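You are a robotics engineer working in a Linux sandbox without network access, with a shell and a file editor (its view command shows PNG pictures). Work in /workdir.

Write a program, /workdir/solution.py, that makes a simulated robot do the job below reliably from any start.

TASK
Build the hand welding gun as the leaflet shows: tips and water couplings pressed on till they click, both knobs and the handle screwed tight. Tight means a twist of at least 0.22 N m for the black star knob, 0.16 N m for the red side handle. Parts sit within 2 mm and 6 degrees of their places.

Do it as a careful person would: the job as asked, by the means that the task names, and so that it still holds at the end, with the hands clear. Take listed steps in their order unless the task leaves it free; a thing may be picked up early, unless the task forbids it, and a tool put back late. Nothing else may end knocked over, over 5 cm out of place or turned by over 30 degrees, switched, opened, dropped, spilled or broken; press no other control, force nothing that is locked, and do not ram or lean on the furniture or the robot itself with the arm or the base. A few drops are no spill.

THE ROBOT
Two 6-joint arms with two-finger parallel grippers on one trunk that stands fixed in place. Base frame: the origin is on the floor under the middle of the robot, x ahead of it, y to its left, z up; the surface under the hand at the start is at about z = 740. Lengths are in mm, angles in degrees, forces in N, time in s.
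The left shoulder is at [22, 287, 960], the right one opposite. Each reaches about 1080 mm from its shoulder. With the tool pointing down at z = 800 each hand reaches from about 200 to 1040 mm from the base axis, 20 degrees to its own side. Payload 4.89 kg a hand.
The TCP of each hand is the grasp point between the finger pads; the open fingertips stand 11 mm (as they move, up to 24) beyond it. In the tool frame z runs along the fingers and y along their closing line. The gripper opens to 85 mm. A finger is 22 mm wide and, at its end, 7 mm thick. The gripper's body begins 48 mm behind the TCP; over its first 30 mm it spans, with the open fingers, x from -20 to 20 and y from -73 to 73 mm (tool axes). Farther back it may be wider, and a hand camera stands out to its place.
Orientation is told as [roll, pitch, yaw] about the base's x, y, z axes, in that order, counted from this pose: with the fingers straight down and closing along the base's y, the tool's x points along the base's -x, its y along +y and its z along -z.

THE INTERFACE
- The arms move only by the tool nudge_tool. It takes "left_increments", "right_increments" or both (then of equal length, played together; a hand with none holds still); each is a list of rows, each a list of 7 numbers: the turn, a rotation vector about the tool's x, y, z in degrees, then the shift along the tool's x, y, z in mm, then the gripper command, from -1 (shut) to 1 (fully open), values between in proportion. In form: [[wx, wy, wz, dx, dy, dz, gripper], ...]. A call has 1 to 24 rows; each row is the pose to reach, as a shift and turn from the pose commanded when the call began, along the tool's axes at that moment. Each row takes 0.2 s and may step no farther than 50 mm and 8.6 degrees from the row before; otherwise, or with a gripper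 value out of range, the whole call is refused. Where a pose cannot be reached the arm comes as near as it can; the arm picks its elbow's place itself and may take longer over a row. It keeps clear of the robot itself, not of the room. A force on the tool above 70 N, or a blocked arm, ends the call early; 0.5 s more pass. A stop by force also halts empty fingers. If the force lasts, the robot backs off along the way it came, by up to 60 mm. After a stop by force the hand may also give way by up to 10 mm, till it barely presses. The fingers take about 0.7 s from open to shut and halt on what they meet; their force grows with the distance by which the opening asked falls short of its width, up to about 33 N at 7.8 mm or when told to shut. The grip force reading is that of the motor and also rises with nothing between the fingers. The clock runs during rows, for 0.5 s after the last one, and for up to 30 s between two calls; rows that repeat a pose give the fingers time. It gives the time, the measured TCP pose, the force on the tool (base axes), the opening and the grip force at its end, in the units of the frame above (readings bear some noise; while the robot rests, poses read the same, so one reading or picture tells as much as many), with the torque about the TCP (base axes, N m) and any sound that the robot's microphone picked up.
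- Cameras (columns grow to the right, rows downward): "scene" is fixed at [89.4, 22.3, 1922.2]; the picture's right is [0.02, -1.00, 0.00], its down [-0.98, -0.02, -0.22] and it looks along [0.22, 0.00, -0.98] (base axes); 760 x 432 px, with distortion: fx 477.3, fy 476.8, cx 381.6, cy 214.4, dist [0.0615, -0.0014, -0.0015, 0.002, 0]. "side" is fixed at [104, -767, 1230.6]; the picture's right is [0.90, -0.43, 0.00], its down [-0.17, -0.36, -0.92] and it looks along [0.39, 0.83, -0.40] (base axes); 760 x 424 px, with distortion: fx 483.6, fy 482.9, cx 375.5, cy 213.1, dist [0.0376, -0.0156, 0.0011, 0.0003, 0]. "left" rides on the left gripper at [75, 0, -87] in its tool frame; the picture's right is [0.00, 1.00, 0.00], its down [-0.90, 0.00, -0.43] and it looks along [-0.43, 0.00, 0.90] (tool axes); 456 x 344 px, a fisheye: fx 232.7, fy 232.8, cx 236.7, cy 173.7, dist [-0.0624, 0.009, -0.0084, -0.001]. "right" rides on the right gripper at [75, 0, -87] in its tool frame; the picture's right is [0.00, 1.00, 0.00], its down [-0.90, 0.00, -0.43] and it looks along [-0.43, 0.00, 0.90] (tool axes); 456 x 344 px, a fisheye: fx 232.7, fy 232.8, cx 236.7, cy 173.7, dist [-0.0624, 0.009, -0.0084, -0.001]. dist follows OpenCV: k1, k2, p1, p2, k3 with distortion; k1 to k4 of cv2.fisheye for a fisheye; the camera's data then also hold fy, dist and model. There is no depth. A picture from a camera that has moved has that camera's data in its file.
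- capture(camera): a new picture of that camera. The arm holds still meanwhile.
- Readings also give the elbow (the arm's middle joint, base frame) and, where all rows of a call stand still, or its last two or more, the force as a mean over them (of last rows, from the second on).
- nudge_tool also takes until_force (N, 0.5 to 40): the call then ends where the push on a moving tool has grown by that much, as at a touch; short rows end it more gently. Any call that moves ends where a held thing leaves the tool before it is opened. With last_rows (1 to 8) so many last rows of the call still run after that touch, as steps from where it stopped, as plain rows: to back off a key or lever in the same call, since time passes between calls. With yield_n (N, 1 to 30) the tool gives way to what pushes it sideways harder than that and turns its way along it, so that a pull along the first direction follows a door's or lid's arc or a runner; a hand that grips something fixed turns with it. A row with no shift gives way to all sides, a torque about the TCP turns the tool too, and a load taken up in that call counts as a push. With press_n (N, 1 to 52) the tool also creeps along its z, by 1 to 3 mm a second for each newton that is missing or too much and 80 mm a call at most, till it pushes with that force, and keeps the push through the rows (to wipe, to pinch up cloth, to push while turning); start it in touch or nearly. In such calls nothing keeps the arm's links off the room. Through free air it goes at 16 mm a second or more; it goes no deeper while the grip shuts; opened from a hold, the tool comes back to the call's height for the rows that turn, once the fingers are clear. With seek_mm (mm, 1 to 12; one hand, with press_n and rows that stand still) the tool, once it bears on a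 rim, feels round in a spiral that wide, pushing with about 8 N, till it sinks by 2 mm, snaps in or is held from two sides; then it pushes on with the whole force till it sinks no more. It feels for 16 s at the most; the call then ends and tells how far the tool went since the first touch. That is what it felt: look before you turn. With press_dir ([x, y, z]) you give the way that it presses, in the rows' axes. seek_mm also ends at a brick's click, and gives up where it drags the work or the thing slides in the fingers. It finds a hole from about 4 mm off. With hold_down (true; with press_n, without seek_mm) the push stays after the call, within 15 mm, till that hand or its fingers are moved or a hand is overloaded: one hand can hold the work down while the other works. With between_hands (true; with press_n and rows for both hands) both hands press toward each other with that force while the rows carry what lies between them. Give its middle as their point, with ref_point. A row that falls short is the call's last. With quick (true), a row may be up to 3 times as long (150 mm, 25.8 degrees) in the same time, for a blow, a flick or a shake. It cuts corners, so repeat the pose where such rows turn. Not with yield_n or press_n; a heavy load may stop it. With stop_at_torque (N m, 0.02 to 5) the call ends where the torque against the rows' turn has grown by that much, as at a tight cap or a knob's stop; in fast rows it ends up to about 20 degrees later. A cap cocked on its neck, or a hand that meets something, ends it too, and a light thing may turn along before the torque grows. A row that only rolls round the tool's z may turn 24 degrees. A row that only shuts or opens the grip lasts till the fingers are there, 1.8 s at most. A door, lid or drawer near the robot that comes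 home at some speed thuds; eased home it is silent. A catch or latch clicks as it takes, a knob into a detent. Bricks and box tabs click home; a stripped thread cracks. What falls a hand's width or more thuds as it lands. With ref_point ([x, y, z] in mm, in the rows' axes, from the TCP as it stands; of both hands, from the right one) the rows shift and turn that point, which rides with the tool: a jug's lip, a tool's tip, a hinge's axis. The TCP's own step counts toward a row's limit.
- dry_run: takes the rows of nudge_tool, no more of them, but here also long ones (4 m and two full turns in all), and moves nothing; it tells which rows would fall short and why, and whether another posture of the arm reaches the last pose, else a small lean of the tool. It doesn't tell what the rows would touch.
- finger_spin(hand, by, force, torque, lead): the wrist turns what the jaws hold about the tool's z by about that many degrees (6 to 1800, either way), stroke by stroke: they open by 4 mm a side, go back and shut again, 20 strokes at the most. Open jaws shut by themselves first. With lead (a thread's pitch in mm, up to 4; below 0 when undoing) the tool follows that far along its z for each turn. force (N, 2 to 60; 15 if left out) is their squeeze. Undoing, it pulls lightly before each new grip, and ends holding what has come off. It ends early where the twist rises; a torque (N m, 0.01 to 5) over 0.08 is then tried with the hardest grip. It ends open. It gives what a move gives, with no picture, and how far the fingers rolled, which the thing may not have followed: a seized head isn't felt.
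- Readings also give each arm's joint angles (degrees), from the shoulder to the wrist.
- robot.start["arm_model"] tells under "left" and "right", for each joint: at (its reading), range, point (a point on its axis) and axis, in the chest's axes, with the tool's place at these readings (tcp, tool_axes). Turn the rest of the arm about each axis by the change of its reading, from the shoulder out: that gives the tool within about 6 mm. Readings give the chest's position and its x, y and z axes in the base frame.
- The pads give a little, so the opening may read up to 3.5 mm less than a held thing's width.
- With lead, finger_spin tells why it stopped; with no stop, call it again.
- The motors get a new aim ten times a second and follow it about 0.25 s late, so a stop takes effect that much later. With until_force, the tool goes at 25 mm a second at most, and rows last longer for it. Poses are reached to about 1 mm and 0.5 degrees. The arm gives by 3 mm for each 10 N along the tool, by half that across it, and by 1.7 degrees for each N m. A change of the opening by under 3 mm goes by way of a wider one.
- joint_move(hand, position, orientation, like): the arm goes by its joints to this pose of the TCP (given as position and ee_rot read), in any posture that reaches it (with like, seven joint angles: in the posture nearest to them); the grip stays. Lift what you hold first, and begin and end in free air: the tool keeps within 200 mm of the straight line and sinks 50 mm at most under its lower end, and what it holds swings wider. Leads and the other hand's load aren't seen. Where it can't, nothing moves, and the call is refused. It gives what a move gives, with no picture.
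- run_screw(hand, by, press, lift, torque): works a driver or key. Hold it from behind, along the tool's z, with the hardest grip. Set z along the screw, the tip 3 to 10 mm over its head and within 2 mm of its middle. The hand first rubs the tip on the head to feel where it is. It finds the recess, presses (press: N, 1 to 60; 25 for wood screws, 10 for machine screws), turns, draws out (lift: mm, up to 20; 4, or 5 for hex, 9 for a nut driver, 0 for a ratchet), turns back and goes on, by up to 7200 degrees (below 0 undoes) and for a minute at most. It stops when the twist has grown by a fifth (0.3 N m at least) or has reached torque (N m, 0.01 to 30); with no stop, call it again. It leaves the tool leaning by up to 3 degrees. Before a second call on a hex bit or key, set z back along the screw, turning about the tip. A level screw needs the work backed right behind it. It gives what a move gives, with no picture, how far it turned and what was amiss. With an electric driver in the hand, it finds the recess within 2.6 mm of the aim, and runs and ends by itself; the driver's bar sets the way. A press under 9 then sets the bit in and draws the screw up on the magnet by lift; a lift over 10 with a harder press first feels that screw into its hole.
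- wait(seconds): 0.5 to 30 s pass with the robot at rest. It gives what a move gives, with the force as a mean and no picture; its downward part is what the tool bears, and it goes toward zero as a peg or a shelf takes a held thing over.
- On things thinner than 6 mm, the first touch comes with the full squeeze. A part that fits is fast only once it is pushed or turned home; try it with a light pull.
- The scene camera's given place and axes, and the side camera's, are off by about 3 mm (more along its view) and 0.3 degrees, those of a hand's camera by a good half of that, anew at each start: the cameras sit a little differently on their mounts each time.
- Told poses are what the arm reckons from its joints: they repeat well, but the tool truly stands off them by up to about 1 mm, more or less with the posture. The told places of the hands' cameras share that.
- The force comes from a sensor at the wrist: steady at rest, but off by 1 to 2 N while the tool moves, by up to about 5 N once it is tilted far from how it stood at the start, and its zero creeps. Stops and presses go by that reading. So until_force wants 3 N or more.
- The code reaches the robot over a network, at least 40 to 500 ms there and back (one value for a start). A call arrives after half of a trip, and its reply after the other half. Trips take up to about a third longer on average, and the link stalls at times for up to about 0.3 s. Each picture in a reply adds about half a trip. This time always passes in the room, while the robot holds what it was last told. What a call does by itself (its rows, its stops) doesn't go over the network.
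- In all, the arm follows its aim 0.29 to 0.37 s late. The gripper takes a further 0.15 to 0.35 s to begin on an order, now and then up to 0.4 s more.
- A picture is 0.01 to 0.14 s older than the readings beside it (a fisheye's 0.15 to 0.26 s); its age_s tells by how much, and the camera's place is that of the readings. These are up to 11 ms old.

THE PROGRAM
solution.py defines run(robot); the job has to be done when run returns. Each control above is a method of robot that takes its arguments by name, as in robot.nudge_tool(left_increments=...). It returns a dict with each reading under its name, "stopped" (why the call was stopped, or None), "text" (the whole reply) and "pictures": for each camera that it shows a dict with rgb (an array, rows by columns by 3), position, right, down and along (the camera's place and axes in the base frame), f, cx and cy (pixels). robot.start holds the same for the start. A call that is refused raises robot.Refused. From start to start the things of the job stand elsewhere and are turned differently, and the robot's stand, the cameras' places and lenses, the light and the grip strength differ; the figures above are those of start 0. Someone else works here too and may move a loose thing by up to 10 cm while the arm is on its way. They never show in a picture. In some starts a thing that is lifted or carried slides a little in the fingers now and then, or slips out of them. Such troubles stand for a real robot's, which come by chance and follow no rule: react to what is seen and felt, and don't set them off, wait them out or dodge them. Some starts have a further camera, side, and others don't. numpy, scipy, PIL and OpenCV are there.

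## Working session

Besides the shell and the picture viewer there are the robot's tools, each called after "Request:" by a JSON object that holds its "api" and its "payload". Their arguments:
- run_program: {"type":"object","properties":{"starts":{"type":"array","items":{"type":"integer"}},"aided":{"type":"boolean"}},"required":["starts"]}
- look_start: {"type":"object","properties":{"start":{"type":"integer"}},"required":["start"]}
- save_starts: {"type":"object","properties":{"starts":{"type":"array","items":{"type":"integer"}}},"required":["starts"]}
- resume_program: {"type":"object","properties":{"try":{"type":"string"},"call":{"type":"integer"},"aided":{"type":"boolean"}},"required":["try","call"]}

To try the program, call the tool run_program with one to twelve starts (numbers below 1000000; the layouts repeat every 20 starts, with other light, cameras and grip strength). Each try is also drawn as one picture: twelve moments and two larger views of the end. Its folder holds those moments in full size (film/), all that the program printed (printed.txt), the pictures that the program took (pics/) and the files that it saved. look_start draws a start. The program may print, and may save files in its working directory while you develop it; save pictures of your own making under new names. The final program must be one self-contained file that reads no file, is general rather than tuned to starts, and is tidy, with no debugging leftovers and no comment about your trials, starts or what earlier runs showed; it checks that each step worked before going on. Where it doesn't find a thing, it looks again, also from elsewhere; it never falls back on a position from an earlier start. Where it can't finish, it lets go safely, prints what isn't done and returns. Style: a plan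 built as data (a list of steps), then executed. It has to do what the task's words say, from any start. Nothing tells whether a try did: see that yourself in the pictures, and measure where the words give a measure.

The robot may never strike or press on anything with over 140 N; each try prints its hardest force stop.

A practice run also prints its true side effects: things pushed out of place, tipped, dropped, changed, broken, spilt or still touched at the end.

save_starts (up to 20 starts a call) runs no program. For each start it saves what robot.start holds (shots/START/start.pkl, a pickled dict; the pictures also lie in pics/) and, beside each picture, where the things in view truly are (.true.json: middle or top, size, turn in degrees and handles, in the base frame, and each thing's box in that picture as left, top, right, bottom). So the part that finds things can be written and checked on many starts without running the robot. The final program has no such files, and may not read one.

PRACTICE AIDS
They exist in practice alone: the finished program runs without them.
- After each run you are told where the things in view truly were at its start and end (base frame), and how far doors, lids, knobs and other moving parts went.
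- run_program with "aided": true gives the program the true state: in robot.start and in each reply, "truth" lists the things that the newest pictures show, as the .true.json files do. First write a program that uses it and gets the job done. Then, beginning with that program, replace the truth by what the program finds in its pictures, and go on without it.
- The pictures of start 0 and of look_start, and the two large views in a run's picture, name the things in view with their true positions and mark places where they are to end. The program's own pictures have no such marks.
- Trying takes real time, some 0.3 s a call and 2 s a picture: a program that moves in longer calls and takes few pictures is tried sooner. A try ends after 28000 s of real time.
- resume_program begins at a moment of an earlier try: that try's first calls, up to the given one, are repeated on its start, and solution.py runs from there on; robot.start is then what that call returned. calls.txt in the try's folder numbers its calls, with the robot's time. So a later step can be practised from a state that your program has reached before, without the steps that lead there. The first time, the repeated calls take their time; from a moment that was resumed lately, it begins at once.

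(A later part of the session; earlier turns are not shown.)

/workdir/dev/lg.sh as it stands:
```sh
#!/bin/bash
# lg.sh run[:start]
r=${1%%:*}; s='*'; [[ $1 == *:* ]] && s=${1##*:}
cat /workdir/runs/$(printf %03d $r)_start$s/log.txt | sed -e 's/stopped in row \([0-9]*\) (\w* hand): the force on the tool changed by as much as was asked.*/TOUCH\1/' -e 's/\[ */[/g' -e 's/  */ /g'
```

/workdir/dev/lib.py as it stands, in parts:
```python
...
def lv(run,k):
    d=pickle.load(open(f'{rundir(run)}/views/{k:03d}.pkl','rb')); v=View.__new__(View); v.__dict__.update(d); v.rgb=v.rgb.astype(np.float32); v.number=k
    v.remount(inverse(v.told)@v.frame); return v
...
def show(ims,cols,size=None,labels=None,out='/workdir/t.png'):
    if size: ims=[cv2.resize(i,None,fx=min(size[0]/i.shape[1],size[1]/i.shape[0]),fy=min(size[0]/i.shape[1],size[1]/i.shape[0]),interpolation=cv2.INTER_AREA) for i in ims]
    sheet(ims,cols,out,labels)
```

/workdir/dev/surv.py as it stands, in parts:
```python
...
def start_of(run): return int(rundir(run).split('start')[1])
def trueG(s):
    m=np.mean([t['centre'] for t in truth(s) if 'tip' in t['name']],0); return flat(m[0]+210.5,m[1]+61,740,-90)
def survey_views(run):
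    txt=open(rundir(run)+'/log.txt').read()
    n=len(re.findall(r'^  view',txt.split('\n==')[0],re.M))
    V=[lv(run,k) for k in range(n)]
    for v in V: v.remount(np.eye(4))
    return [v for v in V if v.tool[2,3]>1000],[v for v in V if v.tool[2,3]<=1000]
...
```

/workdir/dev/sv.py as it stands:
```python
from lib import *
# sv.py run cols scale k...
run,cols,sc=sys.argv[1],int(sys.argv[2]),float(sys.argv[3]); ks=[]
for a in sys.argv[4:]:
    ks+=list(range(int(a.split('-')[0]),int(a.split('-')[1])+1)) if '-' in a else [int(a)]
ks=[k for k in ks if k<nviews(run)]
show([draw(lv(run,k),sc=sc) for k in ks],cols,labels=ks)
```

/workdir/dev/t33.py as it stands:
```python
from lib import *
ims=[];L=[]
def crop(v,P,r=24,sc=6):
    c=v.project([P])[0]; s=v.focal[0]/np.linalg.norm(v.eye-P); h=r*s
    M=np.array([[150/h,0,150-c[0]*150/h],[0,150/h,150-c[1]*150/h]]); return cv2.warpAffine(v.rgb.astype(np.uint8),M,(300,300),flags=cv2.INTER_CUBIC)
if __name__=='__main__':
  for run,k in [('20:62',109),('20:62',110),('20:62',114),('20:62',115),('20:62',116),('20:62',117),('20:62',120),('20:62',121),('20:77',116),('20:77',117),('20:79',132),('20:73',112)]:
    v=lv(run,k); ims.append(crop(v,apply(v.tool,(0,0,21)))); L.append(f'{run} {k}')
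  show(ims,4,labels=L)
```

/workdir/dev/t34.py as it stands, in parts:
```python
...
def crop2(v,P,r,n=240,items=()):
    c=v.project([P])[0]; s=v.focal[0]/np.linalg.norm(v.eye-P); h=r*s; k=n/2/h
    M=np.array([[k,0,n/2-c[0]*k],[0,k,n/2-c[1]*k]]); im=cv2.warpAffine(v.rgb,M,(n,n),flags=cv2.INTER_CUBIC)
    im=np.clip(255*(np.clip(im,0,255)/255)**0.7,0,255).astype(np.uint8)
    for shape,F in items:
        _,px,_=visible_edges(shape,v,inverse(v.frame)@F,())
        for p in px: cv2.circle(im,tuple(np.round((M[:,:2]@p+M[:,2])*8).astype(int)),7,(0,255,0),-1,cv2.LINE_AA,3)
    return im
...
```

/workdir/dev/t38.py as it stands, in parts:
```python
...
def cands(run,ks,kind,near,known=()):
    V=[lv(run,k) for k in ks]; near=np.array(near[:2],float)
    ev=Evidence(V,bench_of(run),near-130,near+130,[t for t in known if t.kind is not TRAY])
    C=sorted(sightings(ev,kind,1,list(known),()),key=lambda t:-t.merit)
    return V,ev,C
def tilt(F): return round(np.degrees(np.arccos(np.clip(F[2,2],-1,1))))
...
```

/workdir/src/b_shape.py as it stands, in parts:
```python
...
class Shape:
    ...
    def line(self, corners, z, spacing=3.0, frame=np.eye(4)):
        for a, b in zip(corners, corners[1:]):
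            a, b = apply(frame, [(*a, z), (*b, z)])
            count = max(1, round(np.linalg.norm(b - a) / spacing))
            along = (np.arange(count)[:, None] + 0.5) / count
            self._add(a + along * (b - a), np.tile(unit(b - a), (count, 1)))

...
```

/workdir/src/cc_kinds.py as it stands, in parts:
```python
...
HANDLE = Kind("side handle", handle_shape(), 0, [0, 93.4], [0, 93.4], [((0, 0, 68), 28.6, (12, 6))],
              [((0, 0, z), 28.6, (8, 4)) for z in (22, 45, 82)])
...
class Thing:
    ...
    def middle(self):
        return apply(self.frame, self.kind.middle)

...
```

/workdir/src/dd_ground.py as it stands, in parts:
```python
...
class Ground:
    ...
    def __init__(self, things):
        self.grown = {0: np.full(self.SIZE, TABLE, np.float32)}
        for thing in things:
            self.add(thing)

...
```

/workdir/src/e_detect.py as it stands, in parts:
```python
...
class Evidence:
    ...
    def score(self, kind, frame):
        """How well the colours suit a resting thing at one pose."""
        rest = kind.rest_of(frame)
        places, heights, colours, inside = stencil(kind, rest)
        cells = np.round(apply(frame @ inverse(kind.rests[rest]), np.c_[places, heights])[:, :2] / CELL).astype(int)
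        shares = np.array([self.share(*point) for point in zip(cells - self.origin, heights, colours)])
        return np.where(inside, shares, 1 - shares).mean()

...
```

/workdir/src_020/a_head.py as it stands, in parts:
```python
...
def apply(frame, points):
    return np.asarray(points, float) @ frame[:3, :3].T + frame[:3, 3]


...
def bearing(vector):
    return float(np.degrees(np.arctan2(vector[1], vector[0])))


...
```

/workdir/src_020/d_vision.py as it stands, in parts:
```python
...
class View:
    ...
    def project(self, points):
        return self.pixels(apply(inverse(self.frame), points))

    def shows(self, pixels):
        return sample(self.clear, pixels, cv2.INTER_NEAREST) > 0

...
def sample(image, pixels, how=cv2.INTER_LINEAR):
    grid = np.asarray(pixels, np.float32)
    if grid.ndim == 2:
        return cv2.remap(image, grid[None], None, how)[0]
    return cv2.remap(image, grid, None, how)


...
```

```bash
cd /workdir/dev; ./lg.sh 22:95 | grep -n -A14 "DROPPING side" | cut -c1-200 | head -40; python3 sv.py 22:95 3 1 138 139 140 141 142 143
```

```text
700:DROPPING side handle 41.45 124.68
701- #500 t=1220.9 l p=[947.7 612.1 865. ] r=[-29.3, -30.6, 38.6] F=[1.6 3.7 -2.7] T=[-0.43 0.04 -0.4 ] w=28.8 g=35.0
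702- #501 t=1222.5 l p=[947.7 612.1 865. ] r=[-29.3, -30.6, 38.6] F=[0.9 3.3 -2.6] T=[-0.4 -0.11 -0.35] w=40.5 g=0.0
703-TROUBLE dropped on purpose
704- #502 t=1223.9 l p=[947.7 612.1 864.9] r=[-29.3, -30.6, 38.6] F=[1.3 3. -2.3] T=[-0.37 -0.04 -0.32] w=34.5 g=0.0
705- #503 t=1225.2 l p=[947.7 612.1 864.9] r=[-29.3, -30.6, 38.6] F=[1.1 3.1 -1.9] T=[-0.36 -0.03 -0.33] w=34.5 g=0.0
706- #504 t=1230.3 l p=[945.3 611.6 981.4] r=[-15.8, -19.2, -24.6] F=[0.8 1.3 0.1] T=[-0.18 0.15 -0.12] w=84.9 g=0.0 left hand out of reach, approached as far as the arm can: row 16 (row 16: joint 3 a
707- view 136
708- #507 t=1234.0 l p=[945.7 611.6 910.8] r=[0.0, -0.6, -0.1] F=[0. 0.8 0. ] T=[-0.11 0.01 0.01] w=84.9 g=0.0
709- view 137
710- #509 t=1238.4 l p=[945. 611.5 908.9] r=[-0.4, -0.1, 98.9] F=[0.8 0.3 0.6] T=[-0.01 0.13 0. ] w=84.9 g=0.2 left hand out of reach, approached as far as the arm can: row 15 (row 15: joint 3 at its 
711- view 138
712- #511 t=1243.9 l p=[550.5 750.7 1041. ] r=[0.1, 0.3, -0.2] F=[1. 0.9 0. ] T=[-0.09 0.15 -0.01] w=84.9 g=0.1
713- view 139
714- #513 t=1246.4 l p=[644. 749.7 1039.9] r=[0.0, -0.2, -0.2] F=[-0.2 0.5 -0.9] T=[-0.07 0. -0.03] w=84.9 g=0.1
```

View /workdir/runs/022_start95/film.png

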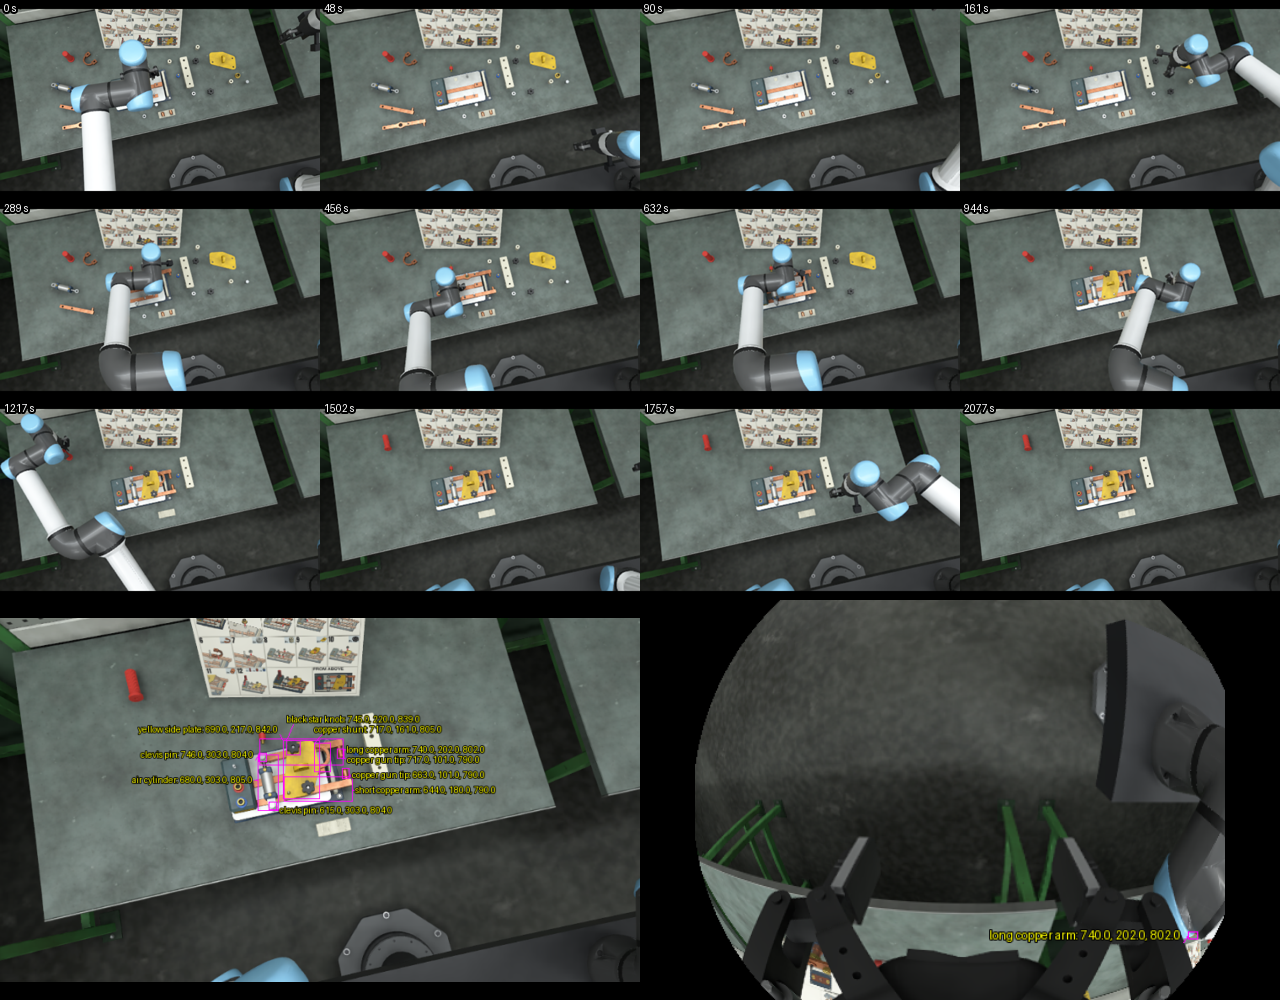

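```bash
cd /workdir/dev; python3 sv.py 22:95 3 1 136 137 138 141 142 143; cat > t41.py <<'E'
from t38 import *
for ks in ([136,137,138],[137],[138],[141,142,143]):
    V,ev,C=cands('22:95',ks,HANDLE,(1020,650))
    print(ks,' | '.join(f'{tilt(t.frame)} {t.middle[:2].round()} {bearing(t.frame[:3,2]):.0f} s{ev.score(HANDLE,t.frame):.2f} m{t.merit:.2f}' for t in C[:3]))
E
python3 t41.py; ./lg.sh 22:95 | grep "^found\|^calib" | cut -c1-150; grep -n "def backdrop_shape" -A12 ../src/c_models.py;  grep -n "def leaflet_shape" -A12 ../src/c_models.py
```

```text
[136, 137, 138] 93 [1041.  615.] 4 s0.87 m0.25 | 93 [1038.  615.] -177 s0.80 m0.12 | 93 [1030.  615.] 4 s0.81 m0.09
[137] 93 [1041.  615.] 4 s0.85 m0.25 | 93 [1023.  614.] 4 s0.81 m0.10 | 93 [1029.  615.] -179 s0.83 m0.09
[138] 93 [1042.  616.] 5 s0.89 m0.27 | 93 [1038.  615.] -178 s0.82 m0.12 | 93 [1049.  616.] -178 s0.77 m0.11
[141, 142, 143] 93 [1041.  615.] 4 s0.71 m0.17 | 93 [1036.  615.] 4 s0.72 m0.11 | 93 [1028.  615.] -179 s0.73 m0.08
calibrated right rack [3.15 0.79 -2.04 -0.06 -0.05 -0.14 0.3 3.54 -0.58 0. 0. 0.35] 0.83
calibrated left jig [-0.11 -0.51 -0.64 -0.11 0.04 -0.02 -0.16 0.65 -0.02 0. 0. 0.09] 0.79
found leaflet [1000.45 198.51 872.5 ] -12.13 1.0 0.26
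found tray [535.06 160.81 745.75] 0.01 1.0 0.35
found rack [730.12 5.23 753.5 ] -0.1 1.0 0.26
found side plate [754.33 -206.54 758.25] -9.34 1.0 0.37
found short arm [667.9 617.91 747.9 ] -113.94 1.0 0.28
found long arm [566.05 595.93 760. ] -92.78 1.0 0.25
found shunt [917.67 516.17 747. ] 119.11 1.0 0.25
found air cylinder [784.87 661.46 759.65] -117.29 1.0 0.23
found steel collar [546.05 280.85 745.9 ] 0.0 1.0 0.3
found steel collar [608.57 -5.12 745.9 ] 0.0 1.0 0.28
found tip [535.33 182.43 756. ] 0.15 0.0 0.27
found clevis pin [605.34 -292.22 758. ] 0.0 1.0 0.27
found tip [535.03 138.36 756. ] -179.86 0.0 0.27
found flanged bush [654.75 -262.86 750.5 ] 0.0 1.0 0.24
found star knob [783.2 -59.22 751. ] 3.02 1.0 0.24
found star knob [598.87 -95.88 751. ] -9.73 1.0 0.23
found nylon spacer [628.34 -213.56 753. ] 0.0 1.0 0.23
found side handle [947.58 611.45 782.65] 0.0 1.0 0.22
found nylon spacer [856.67 -86.9 753. ] 0.0 1.0 0.22
found nylon spacer [810.21 82.54 753. ] 0.0 1.0 0.21
found clevis pin [588.87 203.99 758. ] 0.0 1.0 0.21
found red coupling [822.02 296.77 749.35] -9.42 0.0 0.21
found blue coupling [721.33 55.64 760.5 ] 0.0 1.0 0.14
49:def backdrop_shape():
50-    """The back of the bench and the wall, in the gun's frame: no place for a hand."""
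51-    s = Shape("any")
52-    s.solid(rectangle(-700, 700, 295, 450), 0, 260)
53-    s.solid(rectangle(-700, 700, 395, 450), 0, 900)
54-    return s
55-
56-
57-def leaflet_shape():
58-    """The leaning front of a folded card; x runs from its lower edge to the back."""
59-    s = Shape("any")
60-    s.solid([(0, 0), (153, 0), (153, 265)], -213, 213, step((0, 0, 0, 90, 0, 0)))
61-    s.line(rectangle(0, 306, -213, 213) + [(0, -213)], 0, 10, step((0, 0, 0, 0, -60, 0)))
57:def leaflet_shape():
58-    """The leaning front of a folded card; x runs from its lower edge to the back."""
59-    s = Shape("any")
60-    s.solid([(0, 0), (153, 0), (153, 265)], -213, 213, step((0, 0, 0, 90, 0, 0)))
61-    s.line(rectangle(0, 306, -213, 213) + [(0, -213)], 0, 10, step((0, 0, 0, 0, -60, 0)))
62-    return s
63-
64-
65-def rack_shape():
66-    s = Shape("cream")
67-    s.block(-87.5, 87.5, -20, 20, 0, 27, rounded=4)
68-    for x in (-66, -22, 22, 66):
69-        s.hole(x, 0, 5, 10, 27)
```

View /workdir/t.png

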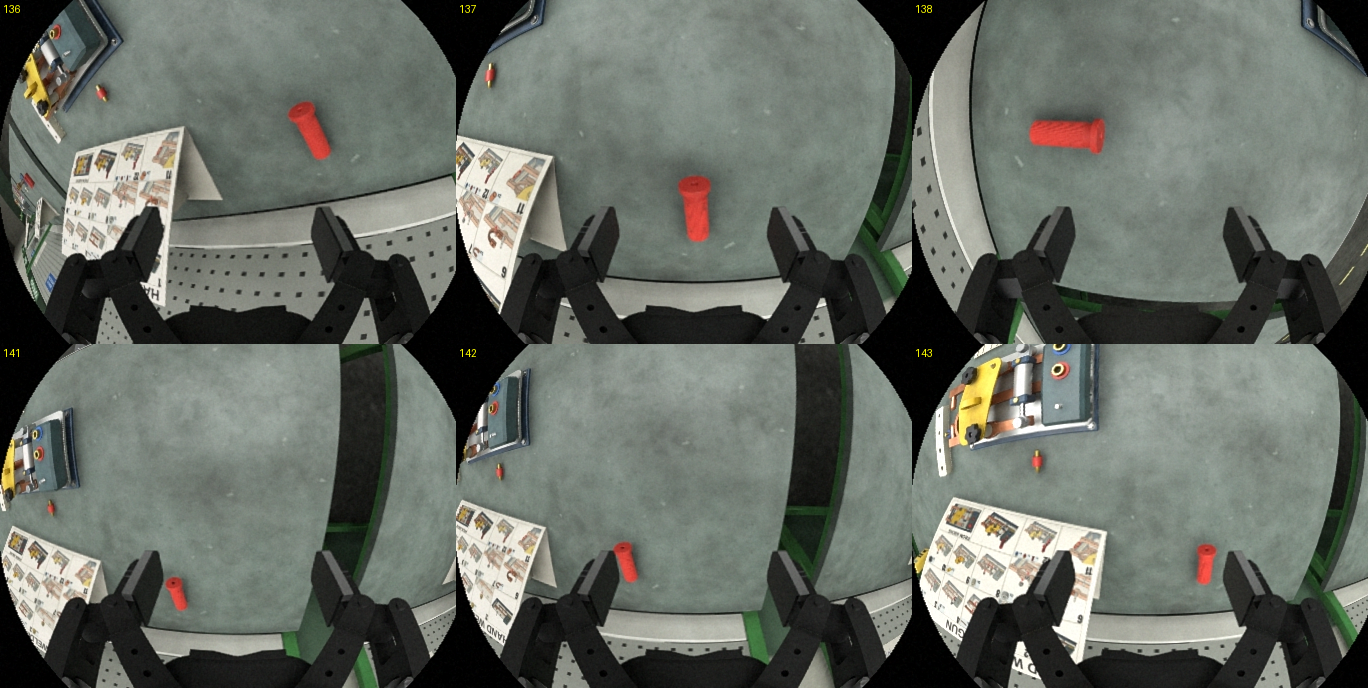

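```bash
cd /workdir/dev; cat surv.py | head -50; ls /workdir/runs | awk -F_start '{print $2%20, $0}' | sort -n | awk '{a[$1]=$2} END{for(k in a) print k,a[k]}' | sort -n | tr '\n' ' '
```

```text
from lib import *
import re
SURV=['8:20','8:21']+[f'9:{s}' for s in (22,23,24,25,26,27,28,31,35,36,38,39)]+[f'17:{s}' for s in (40,41,44,45,46,47,48,49,50,55)]
def start_of(run): return int(rundir(run).split('start')[1])
def trueG(s):
    m=np.mean([t['centre'] for t in truth(s) if 'tip' in t['name']],0); return flat(m[0]+210.5,m[1]+61,740,-90)
def survey_views(run):
    txt=open(rundir(run)+'/log.txt').read()
    n=len(re.findall(r'^  view',txt.split('\n==')[0],re.M))
    V=[lv(run,k) for k in range(n)]
    for v in V: v.remount(np.eye(4))
    return [v for v in V if v.tool[2,3]>1000],[v for v in V if v.tool[2,3]<=1000]
def calibrated(run):
    hi,lo=survey_views(run); G=trueG(start_of(run))
    for side in ('left','right'):
        vs=[v for v in lo if v.side==side]
        if len(vs)<3: continue
        n,sup=adjust(JIG.shape,vs,lambda v,n: inverse(v.told@step(n[:6]))@G@step(n[6:]),(2,2,2,.2,.2,.2,5,5,1,0,0,3),8)
        if sup>0.5:
          for v in hi+lo:
            if v.side==side: v.remount(step(n[:6]))
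    return hi,lo
def benches(hi): return {side:bench_colour([v for v in hi if v.side==side]) for side in ('left','right')}
0 022_start80 1 022_start81 2 022_start82 3 020_start63 4 022_start84 5 022_start85 6 022_start86 7 022_start87 8 022_start88 9 022_start89 10 022_start90 11 020_start71 12 020_start72 13 020_start73 14 020_start74 15 022_start95 16 022_start96 17 020_start77 18 020_start78 19 020_start79 
```

```bash
cd /workdir/dev; cat > t42.py <<'E'
from surv import *
ims=[];L=[]
runs='22:80 22:81 22:82 20:63 22:84 22:85 22:86 22:87 22:88 22:89 22:90 20:71 20:72 20:73 20:74 22:95 22:96 20:77 20:78 20:79'.split()
for run in runs:
    hi,lo=survey_views(run); G=trueG(start_of(run))
    gx,gy=np.meshgrid(np.arange(-1000,1000,4.),np.arange(600,-440,-4.))
    P=apply(G,np.stack([gx,gy,0*gx],-1))
    acc=np.zeros((*gx.shape,3)); w=np.zeros(gx.shape)+1e-12
    for v in hi:
        px=v.project(P); ok=v.shows(px); d=np.linalg.norm(P-v.eye,axis=2)
        k=ok*(300/d)**12
        acc+=sample(v.rgb,px)*k[...,None]; w+=k
    im=(acc/w[...,None]).astype(np.uint8).copy()
    for y,c in ((295,(255,0,0)),(395,(255,255,0)),(-295,(255,0,0))):
        cv2.line(im,(0,int((600-y)/4)),(500,int((600-y)/4)),c,1)
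    for x in (-700,640): cv2.line(im,(int((x+1000)/4),0),(int((x+1000)/4),300),(255,0,0),1)
    ims.append(im); L.append(f'{start_of(run)%20} x{G[0,3]:.0f} y{G[1,3]:.0f}')
show(ims,4,labels=L)
E
python3 t42.py
```

```text
(no output)
```

View /workdir/t.png

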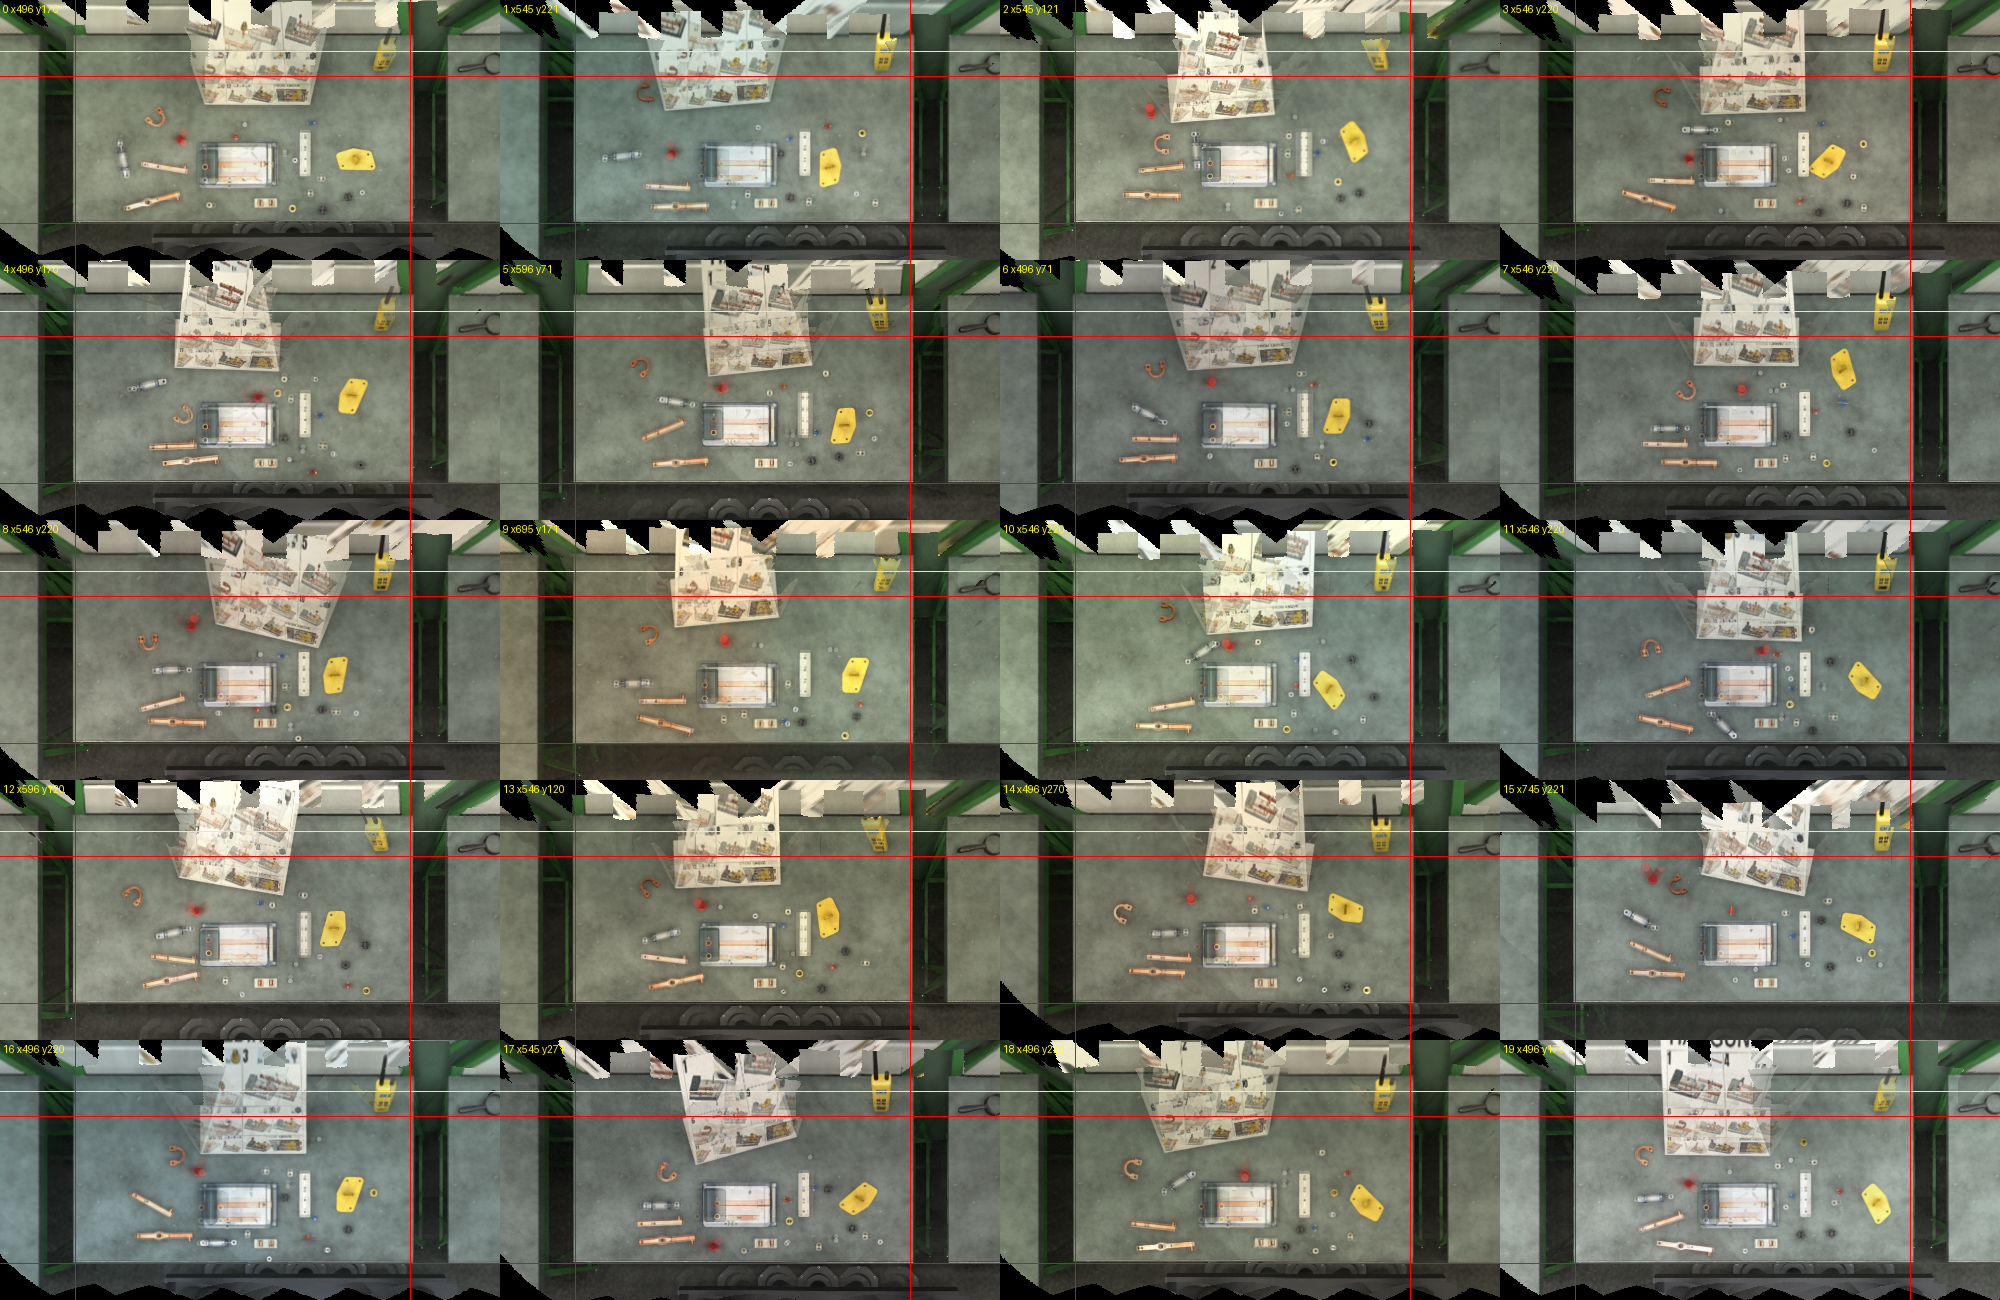

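```bash
cd /workdir/dev; for s in 81 96; do echo "--- $s"; ./lg.sh 22:$s | sed -n '/== tip on the long/,$p' | grep -v "^ #" | awk '/^ view/{v=$2; next} {printf "v%s %s\n", v, $0}' | cut -c1-170 | sed 's/array//g; s/np.float32//g' | grep -v "held\|jig \[" | head -75; done
```

```text
--- 81
v == tip on the long arm
v way tip left 3.43 1.38 0.04 2.01 0.0 31.8
v172 close look tip [(([-1.12, 0.35, 0. ]), ([-1. , 0.01, 0. ]), 179.55694078893438, (0.1868601))]
v173 between [-0.37 -0.46 0. ] 0.55
v174 gauge [0.5 -0.14 0. 0. 0. -0.01] 0.76 [0.63 -0.13 -0.34 -0. -0. -0.02] 0.76
v175 gauge [0.1 0.31 0. -0. 0. -0.06] 0.56 [0.22 0.4 -0.19 0. 0. -0.15] 0.57
v175 landed [-7.61 0.27 0.04]
v175 pressed 12 [-4.01 0.37 0.14] False
v175 pressed 17 [-0.91 0.47 0.14] False
v175 pressed 23 [1.29 0.47 0.34] True
v176 placed [1.02 0.69 0. ] 0.67 0.53
v176 == tip on the short arm
v176 way tip left 3.02 1.0 0.01 2.01 0.0 31.8
v177 close look tip [(([-0.08, -0.03, 0. ]), ([1., -0., 0.]), -0.08736143813953193, (0.15613794))]
v178 between [0.53 0.13 0. ] 0.48
v179 gauge [0.22 0.2 0. 0. -0. 0.03] 0.53 [0.18 0.15 0.1 -0. -0. 0.2 ] 0.51
v179 DROPPING tip 36.44 82.18
v179 TROUBLE dropped on purpose
v182 refound tip [355.21 240.29 747.9 ] [-0.08 1. 0. ] 0.15
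v182 detour inf False
v182 dragging [-25.98 15. 0. ]
v182 way tip left 0.8 0.5 0.29 0.01 0.0 38.9
v183 close look tip [(([14.72, -4.68, 3.55]), ([0., 0., 1.]), 0.0, (0.10434776))]
v183 TROUBLE the tip is not where it was
v186 refound tip [355.89 241.1 747.9 ] [0.12 0.99 0. ] 0.17
v186 detour inf False
v186 dragging [-30. 0. 0.]
v186 way tip left 2.79 0.5 2.29 0.0 0.0 38.9
v187 close look tip [(([13.29, -7.36, 3.55]), ([0., 0., 1.]), 0.0, (0.10920954))]
v187 TROUBLE the tip is not where it was
v190 refound tip [362.07 234.85 747.9 ] [0.99 -0.11 0. ] 0.16
v190 way tip left 2.72 0.38 0.29 2.05 0.0 31.8
v191 close look tip [(([5.16, -1.25, 3.55]), ([0., 0., 1.]), 0.0, (0.10264814))]
v191 TROUBLE no way to take hold
v191 detour inf True
v191 way tip left 11.3 1.0 6.37 3.93 45.0 31.8
v192 close look tip [(([-33.83, -52.18, 4.55]), ([-1., 0., 0.]), 179.88781759716574, (0.07646443))]
v192 TROUBLE the tip is not where it was
v195 refound tip [356.79 241.06 747.9 ] [-0.01 1. 0. ] 0.15
v195 detour inf False
v195 dragging [-25.98 15. 0. ]
v195 way tip left 4.78 0.5 4.28 0.01 0.0 38.9
v196 close look tip [(([12.19, -6.86, 3.55]), ([0., 0., 1.]), 0.0, (0.14109041))]
v196 way tip left 0.01 0.0 0.0 0.01 0.0 31.8
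v197 close look tip [(([-2.49, 1.1 , 0. ]), ([0., 0., 1.]), 0.0, (0.14754894))]
v198 between [2.61 0.03 0. ] 0.28
v199 close look tip [(([0.56, 0.43, 0. ]), ([0., 0., 1.]), 0.0, (0.10786752))]
v199 detour inf True
v199 way tip left 11.28 1.0 6.35 3.93 45.0 31.8
v200 close look tip [(([-7.98, -113.09, 4.55]), ([-1. , 0.01, 0. ]), 179.69759052167365, (0.121074066))]
v200 way tip left 2.65 1.0 0.06 1.59 0.0 31.8
v201 close look tip [(([-6.73, 114.64, -8.1 ]), ([-0.81, 0.59, 0. ]), 143.97593467231997, (0.17032029))]
v201 way tip left 1.71 0.0 0.14 1.57 0.0 31.8
v202 close look tip [(([2.29, -1.17, 0. ]), ([-0.89, 0.46, 0. ]), 152.6887389225703, (0.18833363))]
v203 between [1.47 -1.39 0. ] 0.35
v204 gauge [1.82 -0.13 0. -0. -0. -0. ] 0.14 [0.22 -1.04 4.89 -0. 0. -0.11] 0.3
v205 gauge [0.52 -0.63 -0. 0. -0. -0.02] 0.06 [0.28 0.08 4.76 -0. 0. 0.01] 0.37
v206 close look tip [(([-0.43, 1.26, 0. ]), ([-0.03, 1. , 0. ]), 91.66911203255411, (0.10121807))]
v206 way tip left 2.97 0.0 0.72 2.25 0.0 31.8
v207 close look tip [(([-0.28, -3.34, 0. ]), ([0.08, -1. , 0. ]), -85.55018732980413, (0.14936766))]
v208 between [0.95 -1.86 0. ] 0.24
v209 gauge [1.96 -0.55 0. 0. 0. 0.04] 0.2 [0.52 -0.1 4.82 0. 0. -0.33] 0.29
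v210 gauge [-0.01 1.04 0. 0. -0. -0.14] 0.14 [0.47 -0.21 4.07 -0. 0. 0.06] 0.22
v210 landed [7.47 -0.14 0.67]
v210 pressed 12 [7.37 -0.04 0.87] False
v210 pressed 17 [7.27 -0.04 1.07] False
v210 TROUBLE the tip does not snap in
v211 gauge [0.62 0.73 0. 0. 0. -0.11] 0.1 [0.21 0.11 3.17 -0. 0. -0.04] 0.2
v212 close look tip [(([-4.65, 1.44, 0. ]), ([-1. , 0.02, 0. ]), 178.59822849995024, (0.1085711))]
v212 way tip left 3.2 0.0 0.0 3.19 0.0 31.8
v213 close look tip [(([15.87, -2.99, 3.55]), ([0., 0., 1.]), 0.0, (0.11452429))]
v213 TROUBLE the tip is not where it was
v216 refound tip [390.06 64.65 747.9 ] [0.21 0.98 0. ] 0.17
v216 way tip left 2.46 0.0 0.25 2.21 0.0 31.8
v217 close look tip [(([-1.9, -6.7, 0. ]), ([-0.14, -0.99, 0. ]), -97.75895782627076, (0.15317413))]
--- 96
v == tip on the long arm
v way tip right 4.32 1.38 0.01 2.94 0.0 31.8
v151 close look tip [(([-0.99, -2.75, 0. ]), ([-1., -0., 0.]), -179.77782458809455, (0.20794962))]
v152 between [-0.24 -0.78 0. ] 0.49
v153 gauge [-0.25 -0.78 0. -0. 0. -0.04] 0.68 [0.56 -0.65 -1.53 0. -0. -0. ] 0.8
v154 gauge [0.53 0.39 -0. 0. -0. 0.02] 0.52 [0.33 0.4 0.22 0. 0. 0.08] 0.51
v154 landed [-7.19 0.11 0.63]
v154 pressed 12 [-3.39 -0.19 0.63] False
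v154 pressed 17 [-0.49 -0.09 0.73] True
v155 placed [-0.59 0.07 0. ] -1.31 0.47
v155 == tip on the short arm
v155 way tip right 3.09 1.0 0.05 2.04 0.0 31.8
v156 close look tip [(([-1.07, -0.19, 0. ]), ([1. , 0.01, 0. ]), 0.3013398472072506, (0.16401562))]
v157 between [1.15 -0.08 0. ] 0.49
v158 gauge [0.59 -0.37 0. -0. 0. 0. ] 0.44 [0.22 -0.81 1.55 -0. 0. 0.03] 0.45
v158 DROPPING tip 27.46 85.4
v158 TROUBLE dropped on purpose
v161 refound tip [308.38 189.73 747.9 ] [-0.31 -0.95 0. ] 0.19
v161 detour inf False
v161 TROUBLE the tip cannot be gripped where it lies
v164 refound tip [308.42 191.49 747.9 ] [0.23 0.97 0. ] 0.21
v164 detour inf False
v164 TROUBLE the tip cannot be gripped where it lies
v167 refound tip [313.72 187.3 747.9 ] [-0.39 -0.92 0. ] 0.25
v167 detour inf False
v167 TROUBLE the tip cannot be gripped where it lies
v170 refound tip [313.63 187.29 747.9 ] [-0.41 -0.91 0. ] 0.25
v170 detour inf False
v170 TROUBLE the tip cannot be gripped where it lies
v173 refound tip [308.9 191.86 747.9 ] [0.28 0.96 0. ] 0.21
v173 detour inf False
v173 TROUBLE the tip cannot be gripped where it lies
v176 refound tip [313.74 187.32 747.9 ] [-0.43 -0.9 0. ] 0.24
v176 detour inf False
v176 TROUBLE the tip cannot be gripped where it lies
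v179 refound tip [313.84 187.42 747.9 ] [-0.4 -0.91 0. ] 0.24
v179 detour inf False
v179 TROUBLE the tip cannot be gripped where it lies
v182 refound tip [313.67 187.28 747.9 ] [-0.4 -0.92 0. ] 0.24
v182 detour inf False
v182 TROUBLE the tip cannot be gripped where it lies
v185 refound tip [313.91 187.34 747.9 ] [-0.38 -0.92 0. ] 0.24
v185 detour inf False
v185 TROUBLE the tip cannot be gripped where it lies
```

```bash
cd /workdir/dev; cat t34.py | head -30; cat > t43.py <<'E'
from lib import *
from t34 import crop2
ims=[];L=[]
for run,ks,p in [('22:81',[180,181,182,183,187,191,196,198],(360,238,750)),('22:81',[203,204,205],None),('22:96',[159,160,161,165],(312,188,750))]:
    for k in ks:
        v=lv(run,k); q=np.array(p,float) if p else apply(v.tool,(0,0,18))
        ims.append(crop2(v,q,45)); L.append(f'{run} {k}')
show(ims,5,labels=L)
E
python3 t43.py; grep -n "def tip_shape" -A12 ../src/c_models.py; grep -n "def tray_shape" -B3 -A16 ../src/c_models.py
```

```text
from t33 import *
import re
T=open(rundir(21)+'/log.txt').read()
TV=[(np.array(eval(m[0]),float),int(m[1])) for m in re.findall(r'tipview (\(.*?\)).*\n  view (\d+)',T)]
KV=[(np.array(eval(m[0]),float),int(m[1])) for m in re.findall(r'knobview (\(.*?\)).*\n  view (\d+)',T)]
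def crop2(v,P,r,n=240,items=()):
    c=v.project([P])[0]; s=v.focal[0]/np.linalg.norm(v.eye-P); h=r*s; k=n/2/h
    M=np.array([[k,0,n/2-c[0]*k],[0,k,n/2-c[1]*k]]); im=cv2.warpAffine(v.rgb,M,(n,n),flags=cv2.INTER_CUBIC)
    im=np.clip(255*(np.clip(im,0,255)/255)**0.7,0,255).astype(np.uint8)
    for shape,F in items:
        _,px,_=visible_edges(shape,v,inverse(v.frame)@F,())
        for p in px: cv2.circle(im,tuple(np.round((M[:,:2]@p+M[:,2])*8).astype(int)),7,(0,255,0),-1,cv2.LINE_AA,3)
    return im
if __name__=='__main__':
  show([crop2(lv(21,k),p,20) for p,k in TV[:10]]+[crop2(lv(21,k),p,26) for p,k in KV],5,labels=[k for p,k in TV[:10]+KV])
194:def tip_shape():
195-    """Axis z, from the mouth to the nose."""
196-    s = Shape("copper")
197-    s.post(0, 0, 7.9, 0, 17.7, "s", samples=8)
198-    s.hole(0, 0, 6.2, 0, 0)
199-    s.dome(7.9, 17.7, 22.9)
200-    return s
201-
202-
203-def coupling_shape(colour):
204-    s = Shape(colour)
205-    s.post(0, 0, 9.35, 11, 28, "se", samples=6)
206-    s.colour = "brass"
70-    return s
71-
72-
73:def tray_shape():
74-    s = Shape("cream")
75-    s.block(-18, 18, -45, 45, 0, 6.5, rounded=3)
76-    for y in GROOVES:
77-        s.colour = "cream"
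78-        s.solid(rectangle(-17, 17, y - 11, y + 11), 0, 11.4)
79-        s.colour = "copper"
80-        s.solid(rectangle(-10, 10, y - 7, y + 7), 0, 11.5)
81-    return s
82-
83-
84-def bush_shape():
85-    s = Shape("brass")
86-    s.post(0, 0, 14.9, 0, 5.3, "se", samples=0)
87-    s.post(0, 0, 8.85, 5.3, 21, "se")
88-    s.hole(0, 0, 7, 0, 21)
89-    return s
```

View /workdir/t.png

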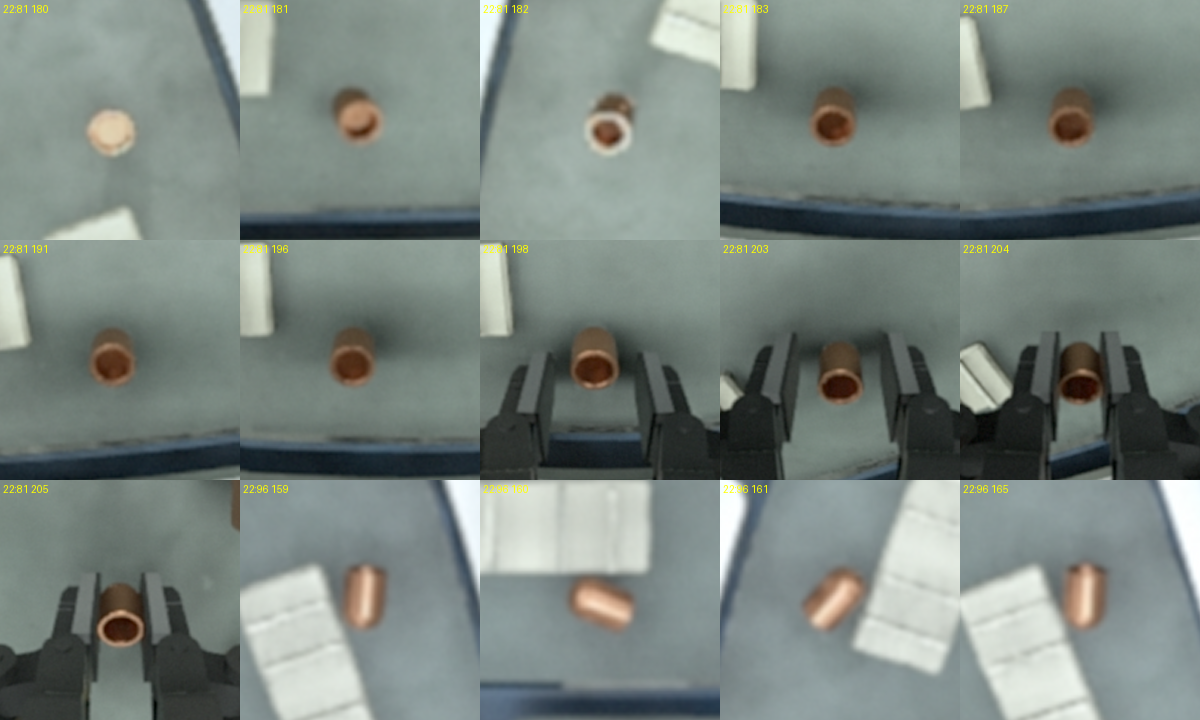

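```bash
cd /workdir/dev; cat mock.py t29.py; ./lg.sh 22:96 | grep "^found\|^calib" | cut -c1-150 | head -8; cat ed.py
```

```text
"""kinematic mock: checks the program's logic and planning, no vision"""
import lib,os
from lib import *
G=vars(lib)
KINDS={k.name:k for k in G.values() if isinstance(k,Kind)}
W=pickle.load(open('/workdir/dev/worlds.pkl','rb'))
LOG=[]
def log(*a): LOG.append(' '.join(str(np.round(x,1)) if isinstance(x,(float,np.ndarray)) else str(x) for x in a))
G['log']=log; G['six']=lambda *a:0
class Mock:
    class Refused(Exception): pass
    def __init__(s,k):
        s.start=pickle.load(open(f'/workdir/shots/{k%20}/start.pkl','rb')); s.state=dict(s.start); s.tool={}; s.rows=0; s.calls=0; s.hits=[]
        for side in ('left','right'):
            s.tool[side]=pose(s.start[side+'_position'],Rotation.from_euler('xyz',s.start[side+'_ee_rot'],degrees=True).as_matrix()@POINTING_DOWN)
    def reply(s,side,text='',stopped=None):
        s.calls+=1
        s.state[side+'_position']=s.tool[side][:3,3].copy(); s.state[side+'_ee_rot']=Rotation.from_matrix(s.tool[side][:3,:3]@POINTING_DOWN).as_euler('xyz',degrees=True)
        return dict(s.state,text=text,stopped=stopped)
    def nudge_tool(s,**k):
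        side='left' if 'left_increments' in k else 'right'; rows=np.array(k[side+'_increments']); assert 1<=len(rows)<=24
        arm=s.f.arms[side=='right']; last=np.eye(4); s.rows+=len(rows); t0=s.tool[side]
        for r in rows:
            p=pose(r[3:6],turn(r[:3])); d=inverse(last)@p; last=p
            assert np.linalg.norm(d[:3,3])<=50 and np.linalg.norm(turn_of(d))<=8.6,(d,)
            if not arm.solve(t0@p): s.hits.append(('unsolved',side,(t0@p)[:3,3].round(),round(lean_of(t0@p))))
        s.tool[side]=t0@last
        want=(rows[-1,6]+1)/2*85
        s.state[side+'_gripper_width']=max(want,s.width) if want<1 else want
        return s.reply(side,'heard: snap' if k.get('press_n',0)>=12 else '')
    def dry_run(s,**k):
        side='left' if 'left_increments' in k else 'right'; arm=s.f.arms[side=='right']; bad=False
        for r in np.array(k[side+'_increments']):
            t=s.tool[side]@pose(r[3:6],turn(r[:3])); fl=t[:3,3]-arm.hand*t[:3,2]
            o=fl-arm.base; r=np.hypot(*o[:2]); bad|=max(r-276,min(r-246,o[0]+.7*abs(o[1])-302))<0 or np.linalg.norm(fl[:2]-arm.base[:2]*(1,-1))<280
        return dict(text='would fall short' if bad else 'ok')
    def finger_spin(s,hand,**k):
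        return s.reply(hand,'fingers rolled: 1110.0 strokes: 7','the twist at the wrist rose to the torque asked for')
class MF(Fitter):
    def __init__(s,k,world=None):
        r=Mock(k); super().__init__(r,PLAN); r.f=s; s.r=r; r.width=0
        things=[Thing(KINDS[n],f.copy()) for n,f in (world or W[k])]
        s.jig=things[0]; s.fixed=[t for t in things[1:] if not t.kind.grips]; s.loose=[t for t in things if t.kind.grips]
        for arm in s.arms:
            tools=[hand_at((*s.jig.middle[:2]+(x,y),TABLE+150)+turn((0,0,yaw))@(15+3*pitch,0,0),yaw,pitch) for yaw,pitch,x,y in CALIBRATION]
            arm.jig=s.jig.frame if sum(bool(arm.solve(t)) for t in tools)>=4 else None
        s.active=s.arms[1]; s.use(s.arms[0]); s.gone=[]
    def check_on(s,thing,view): return True
    def look_over(s,thing,choose):
        way=super().look_over(thing,choose); s.r.width=way.hold.width; s.last=thing; return way
    def search(s,kind,near=None): raise AssertionError('search '+kind.name)
    def carry_out(s,task):
        for k in range(3):
            try: return s.mount(task)
            except Trouble as e:
                log('TROUBLE',e)
                if k==2 or s.lost: raise
    def lay(s,arm,b,task):
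        if b.drop: log('detour drop',b.drop)
        return super().lay(arm,b,task)
    def gauge(s,arm,view): return 1
    def is_seated(s,*a): return True
Arm.look=lambda s:None
G['refit']=lambda thing,*a:(thing.frame,0.8)
G['fit']=lambda shape,guess,*a:(guess,0.8)
def brief():
    o=[]
    for l in LOG:
        w=l.split()
        if l.startswith('way'):
            n=[float(x) for x in w[-6:]]
            if n[0]>4 or w[-7]=='right': o.append(f"{' '.join(w[1:-7])[:9]}:{w[-7][0]}{n[0]:.0f}/l{n[4]:.0f}")
        elif l.startswith(('TROUBLE','detour','dragging','uncover')): o.append(l[:70])
        elif l.startswith('out of'): o.append('OOR')
    LOG.clear(); return '; '.join(o)
def whole(k):
    t0=time.time(); f=MF(k); slow=[]
    try:
        for task in PLAN[:int(os.environ.get('N',20))]:
            t1=time.time(); f.carry_out(task)
            if time.time()-t1>15: slow.append((task.name[:12],round(time.time()-t1)))
        res='OK'
    except Trouble as e: res=f'FAILED {task.name} {e}'
    except Exception:
        import traceback; res=f'CRASH {task.name} '+traceback.format_exc()[-600:]
    print(k,res,f'{time.time()-t0:.0f}s rows {f.r.rows}',slow,brief(),'UNSOLVED' if f.r.hits else '',len(f.r.hits),f.r.hits[:2],flush=True)
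if __name__=='__main__':
    import multiprocessing as mp
    ks=[int(a) for a in sys.argv[1:]] or list({k%20:k for k in W}.values())
    with mp.Pool(2) as p: p.map(whole,ks,1)
from mock import *
def setup(a):
    k,i,rest,seed=a; rng=np.random.default_rng(seed); f=MF(k); t0=time.time()
    for task in PLAN[:i]:
        f.loose.remove(next(t for t in f.loose if t.kind is task.kind)); f.mounted.append((task.kind,task.seat))
    task=PLAN[i]; same=[t for t in f.loose if t.kind is task.kind]; t=same[0]
    for o in same[1:]: f.loose.remove(o)
    g=Ground(f.things(t))
    for _ in range(50):
        fr=t.kind.poses_at(np.r_[t.middle[:2]+rng.uniform(-25,25,2)*(1+_/10+2*(t.kind is TIP)),TABLE],t.kind.rests[rest])[rng.integers(24)]
        if g.headroom(apply(fr,t.kind.skin),1)>-0.5: break
    t.frame=fr; return f,t,task
def case(a):
    k,i,rest,seed=a; t0=time.time(); f,t,task=setup(a)
    try: f.carry_out(task); res='OK'
    except Trouble as e: res=f'FAILED {e}'
    except Exception:
        import traceback; res=f'CRASH '+traceback.format_exc()[-600:]
    print(k,t.kind.name,'rest',rest,res,f'{time.time()-t0:.0f}s',brief()[:330],f.r.hits[:1],flush=True)
if __name__=='__main__':
    import multiprocessing as mp
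    C=[(k,i,r,k+i) for i in (0,5,8,11,14,16,17,19) for r in range(1,len(PLAN[i].kind.rests)) for k in (40,45)]+[(k,16,0,k) for k in (40,45)]
    if sys.argv[1:]: C=[c for c in C if str(c[1]) in sys.argv[1:]]
    with mp.Pool(2) as p: p.map(case,C,1)
calibrated right jig [1.86 1.29 -1.09 -0.15 -0.05 -0.12 1.68 2.18 -0.08 0. 0. 0.05] 0.74
calibrated left jig [-0.52 1.63 -1.25 -0.01 0.16 -0.08 -2.12 -0.76 0.37 0. 0. 0.06] 0.76
found leaflet [719.71 211.56 872.5 ] 0.3 1.0 0.31
found tray [284.14 159.6 745.75] -0.07 1.0 0.33
found rack [479.74 3.49 753.5 ] -0.02 1.0 0.21
found side plate [481.16 -177. 758.25] 88.8 1.0 0.36
found shunt [635.35 513.12 747. ] -86.74 1.0 0.25
found long arm [310.29 566.21 760. ] -89.05 1.0 0.25
def sub(f,a,b):
    f='/workdir/src/'+f; s=open(f).read(); assert s.count(a)==1,(f,a,s.count(a)); open(f,'w').write(s.replace(a,b))
def between(f,a,b,new):
    """replace from the start of a up to (not including) b"""
    f='/workdir/src/'+f; s=open(f).read(); assert s.count(a)==1,(f,a,s.count(a)); i=s.index(a); j=s.index(b,i+1) if b else len(s); open(f,'w').write(s[:i]+new+s[j:])
```

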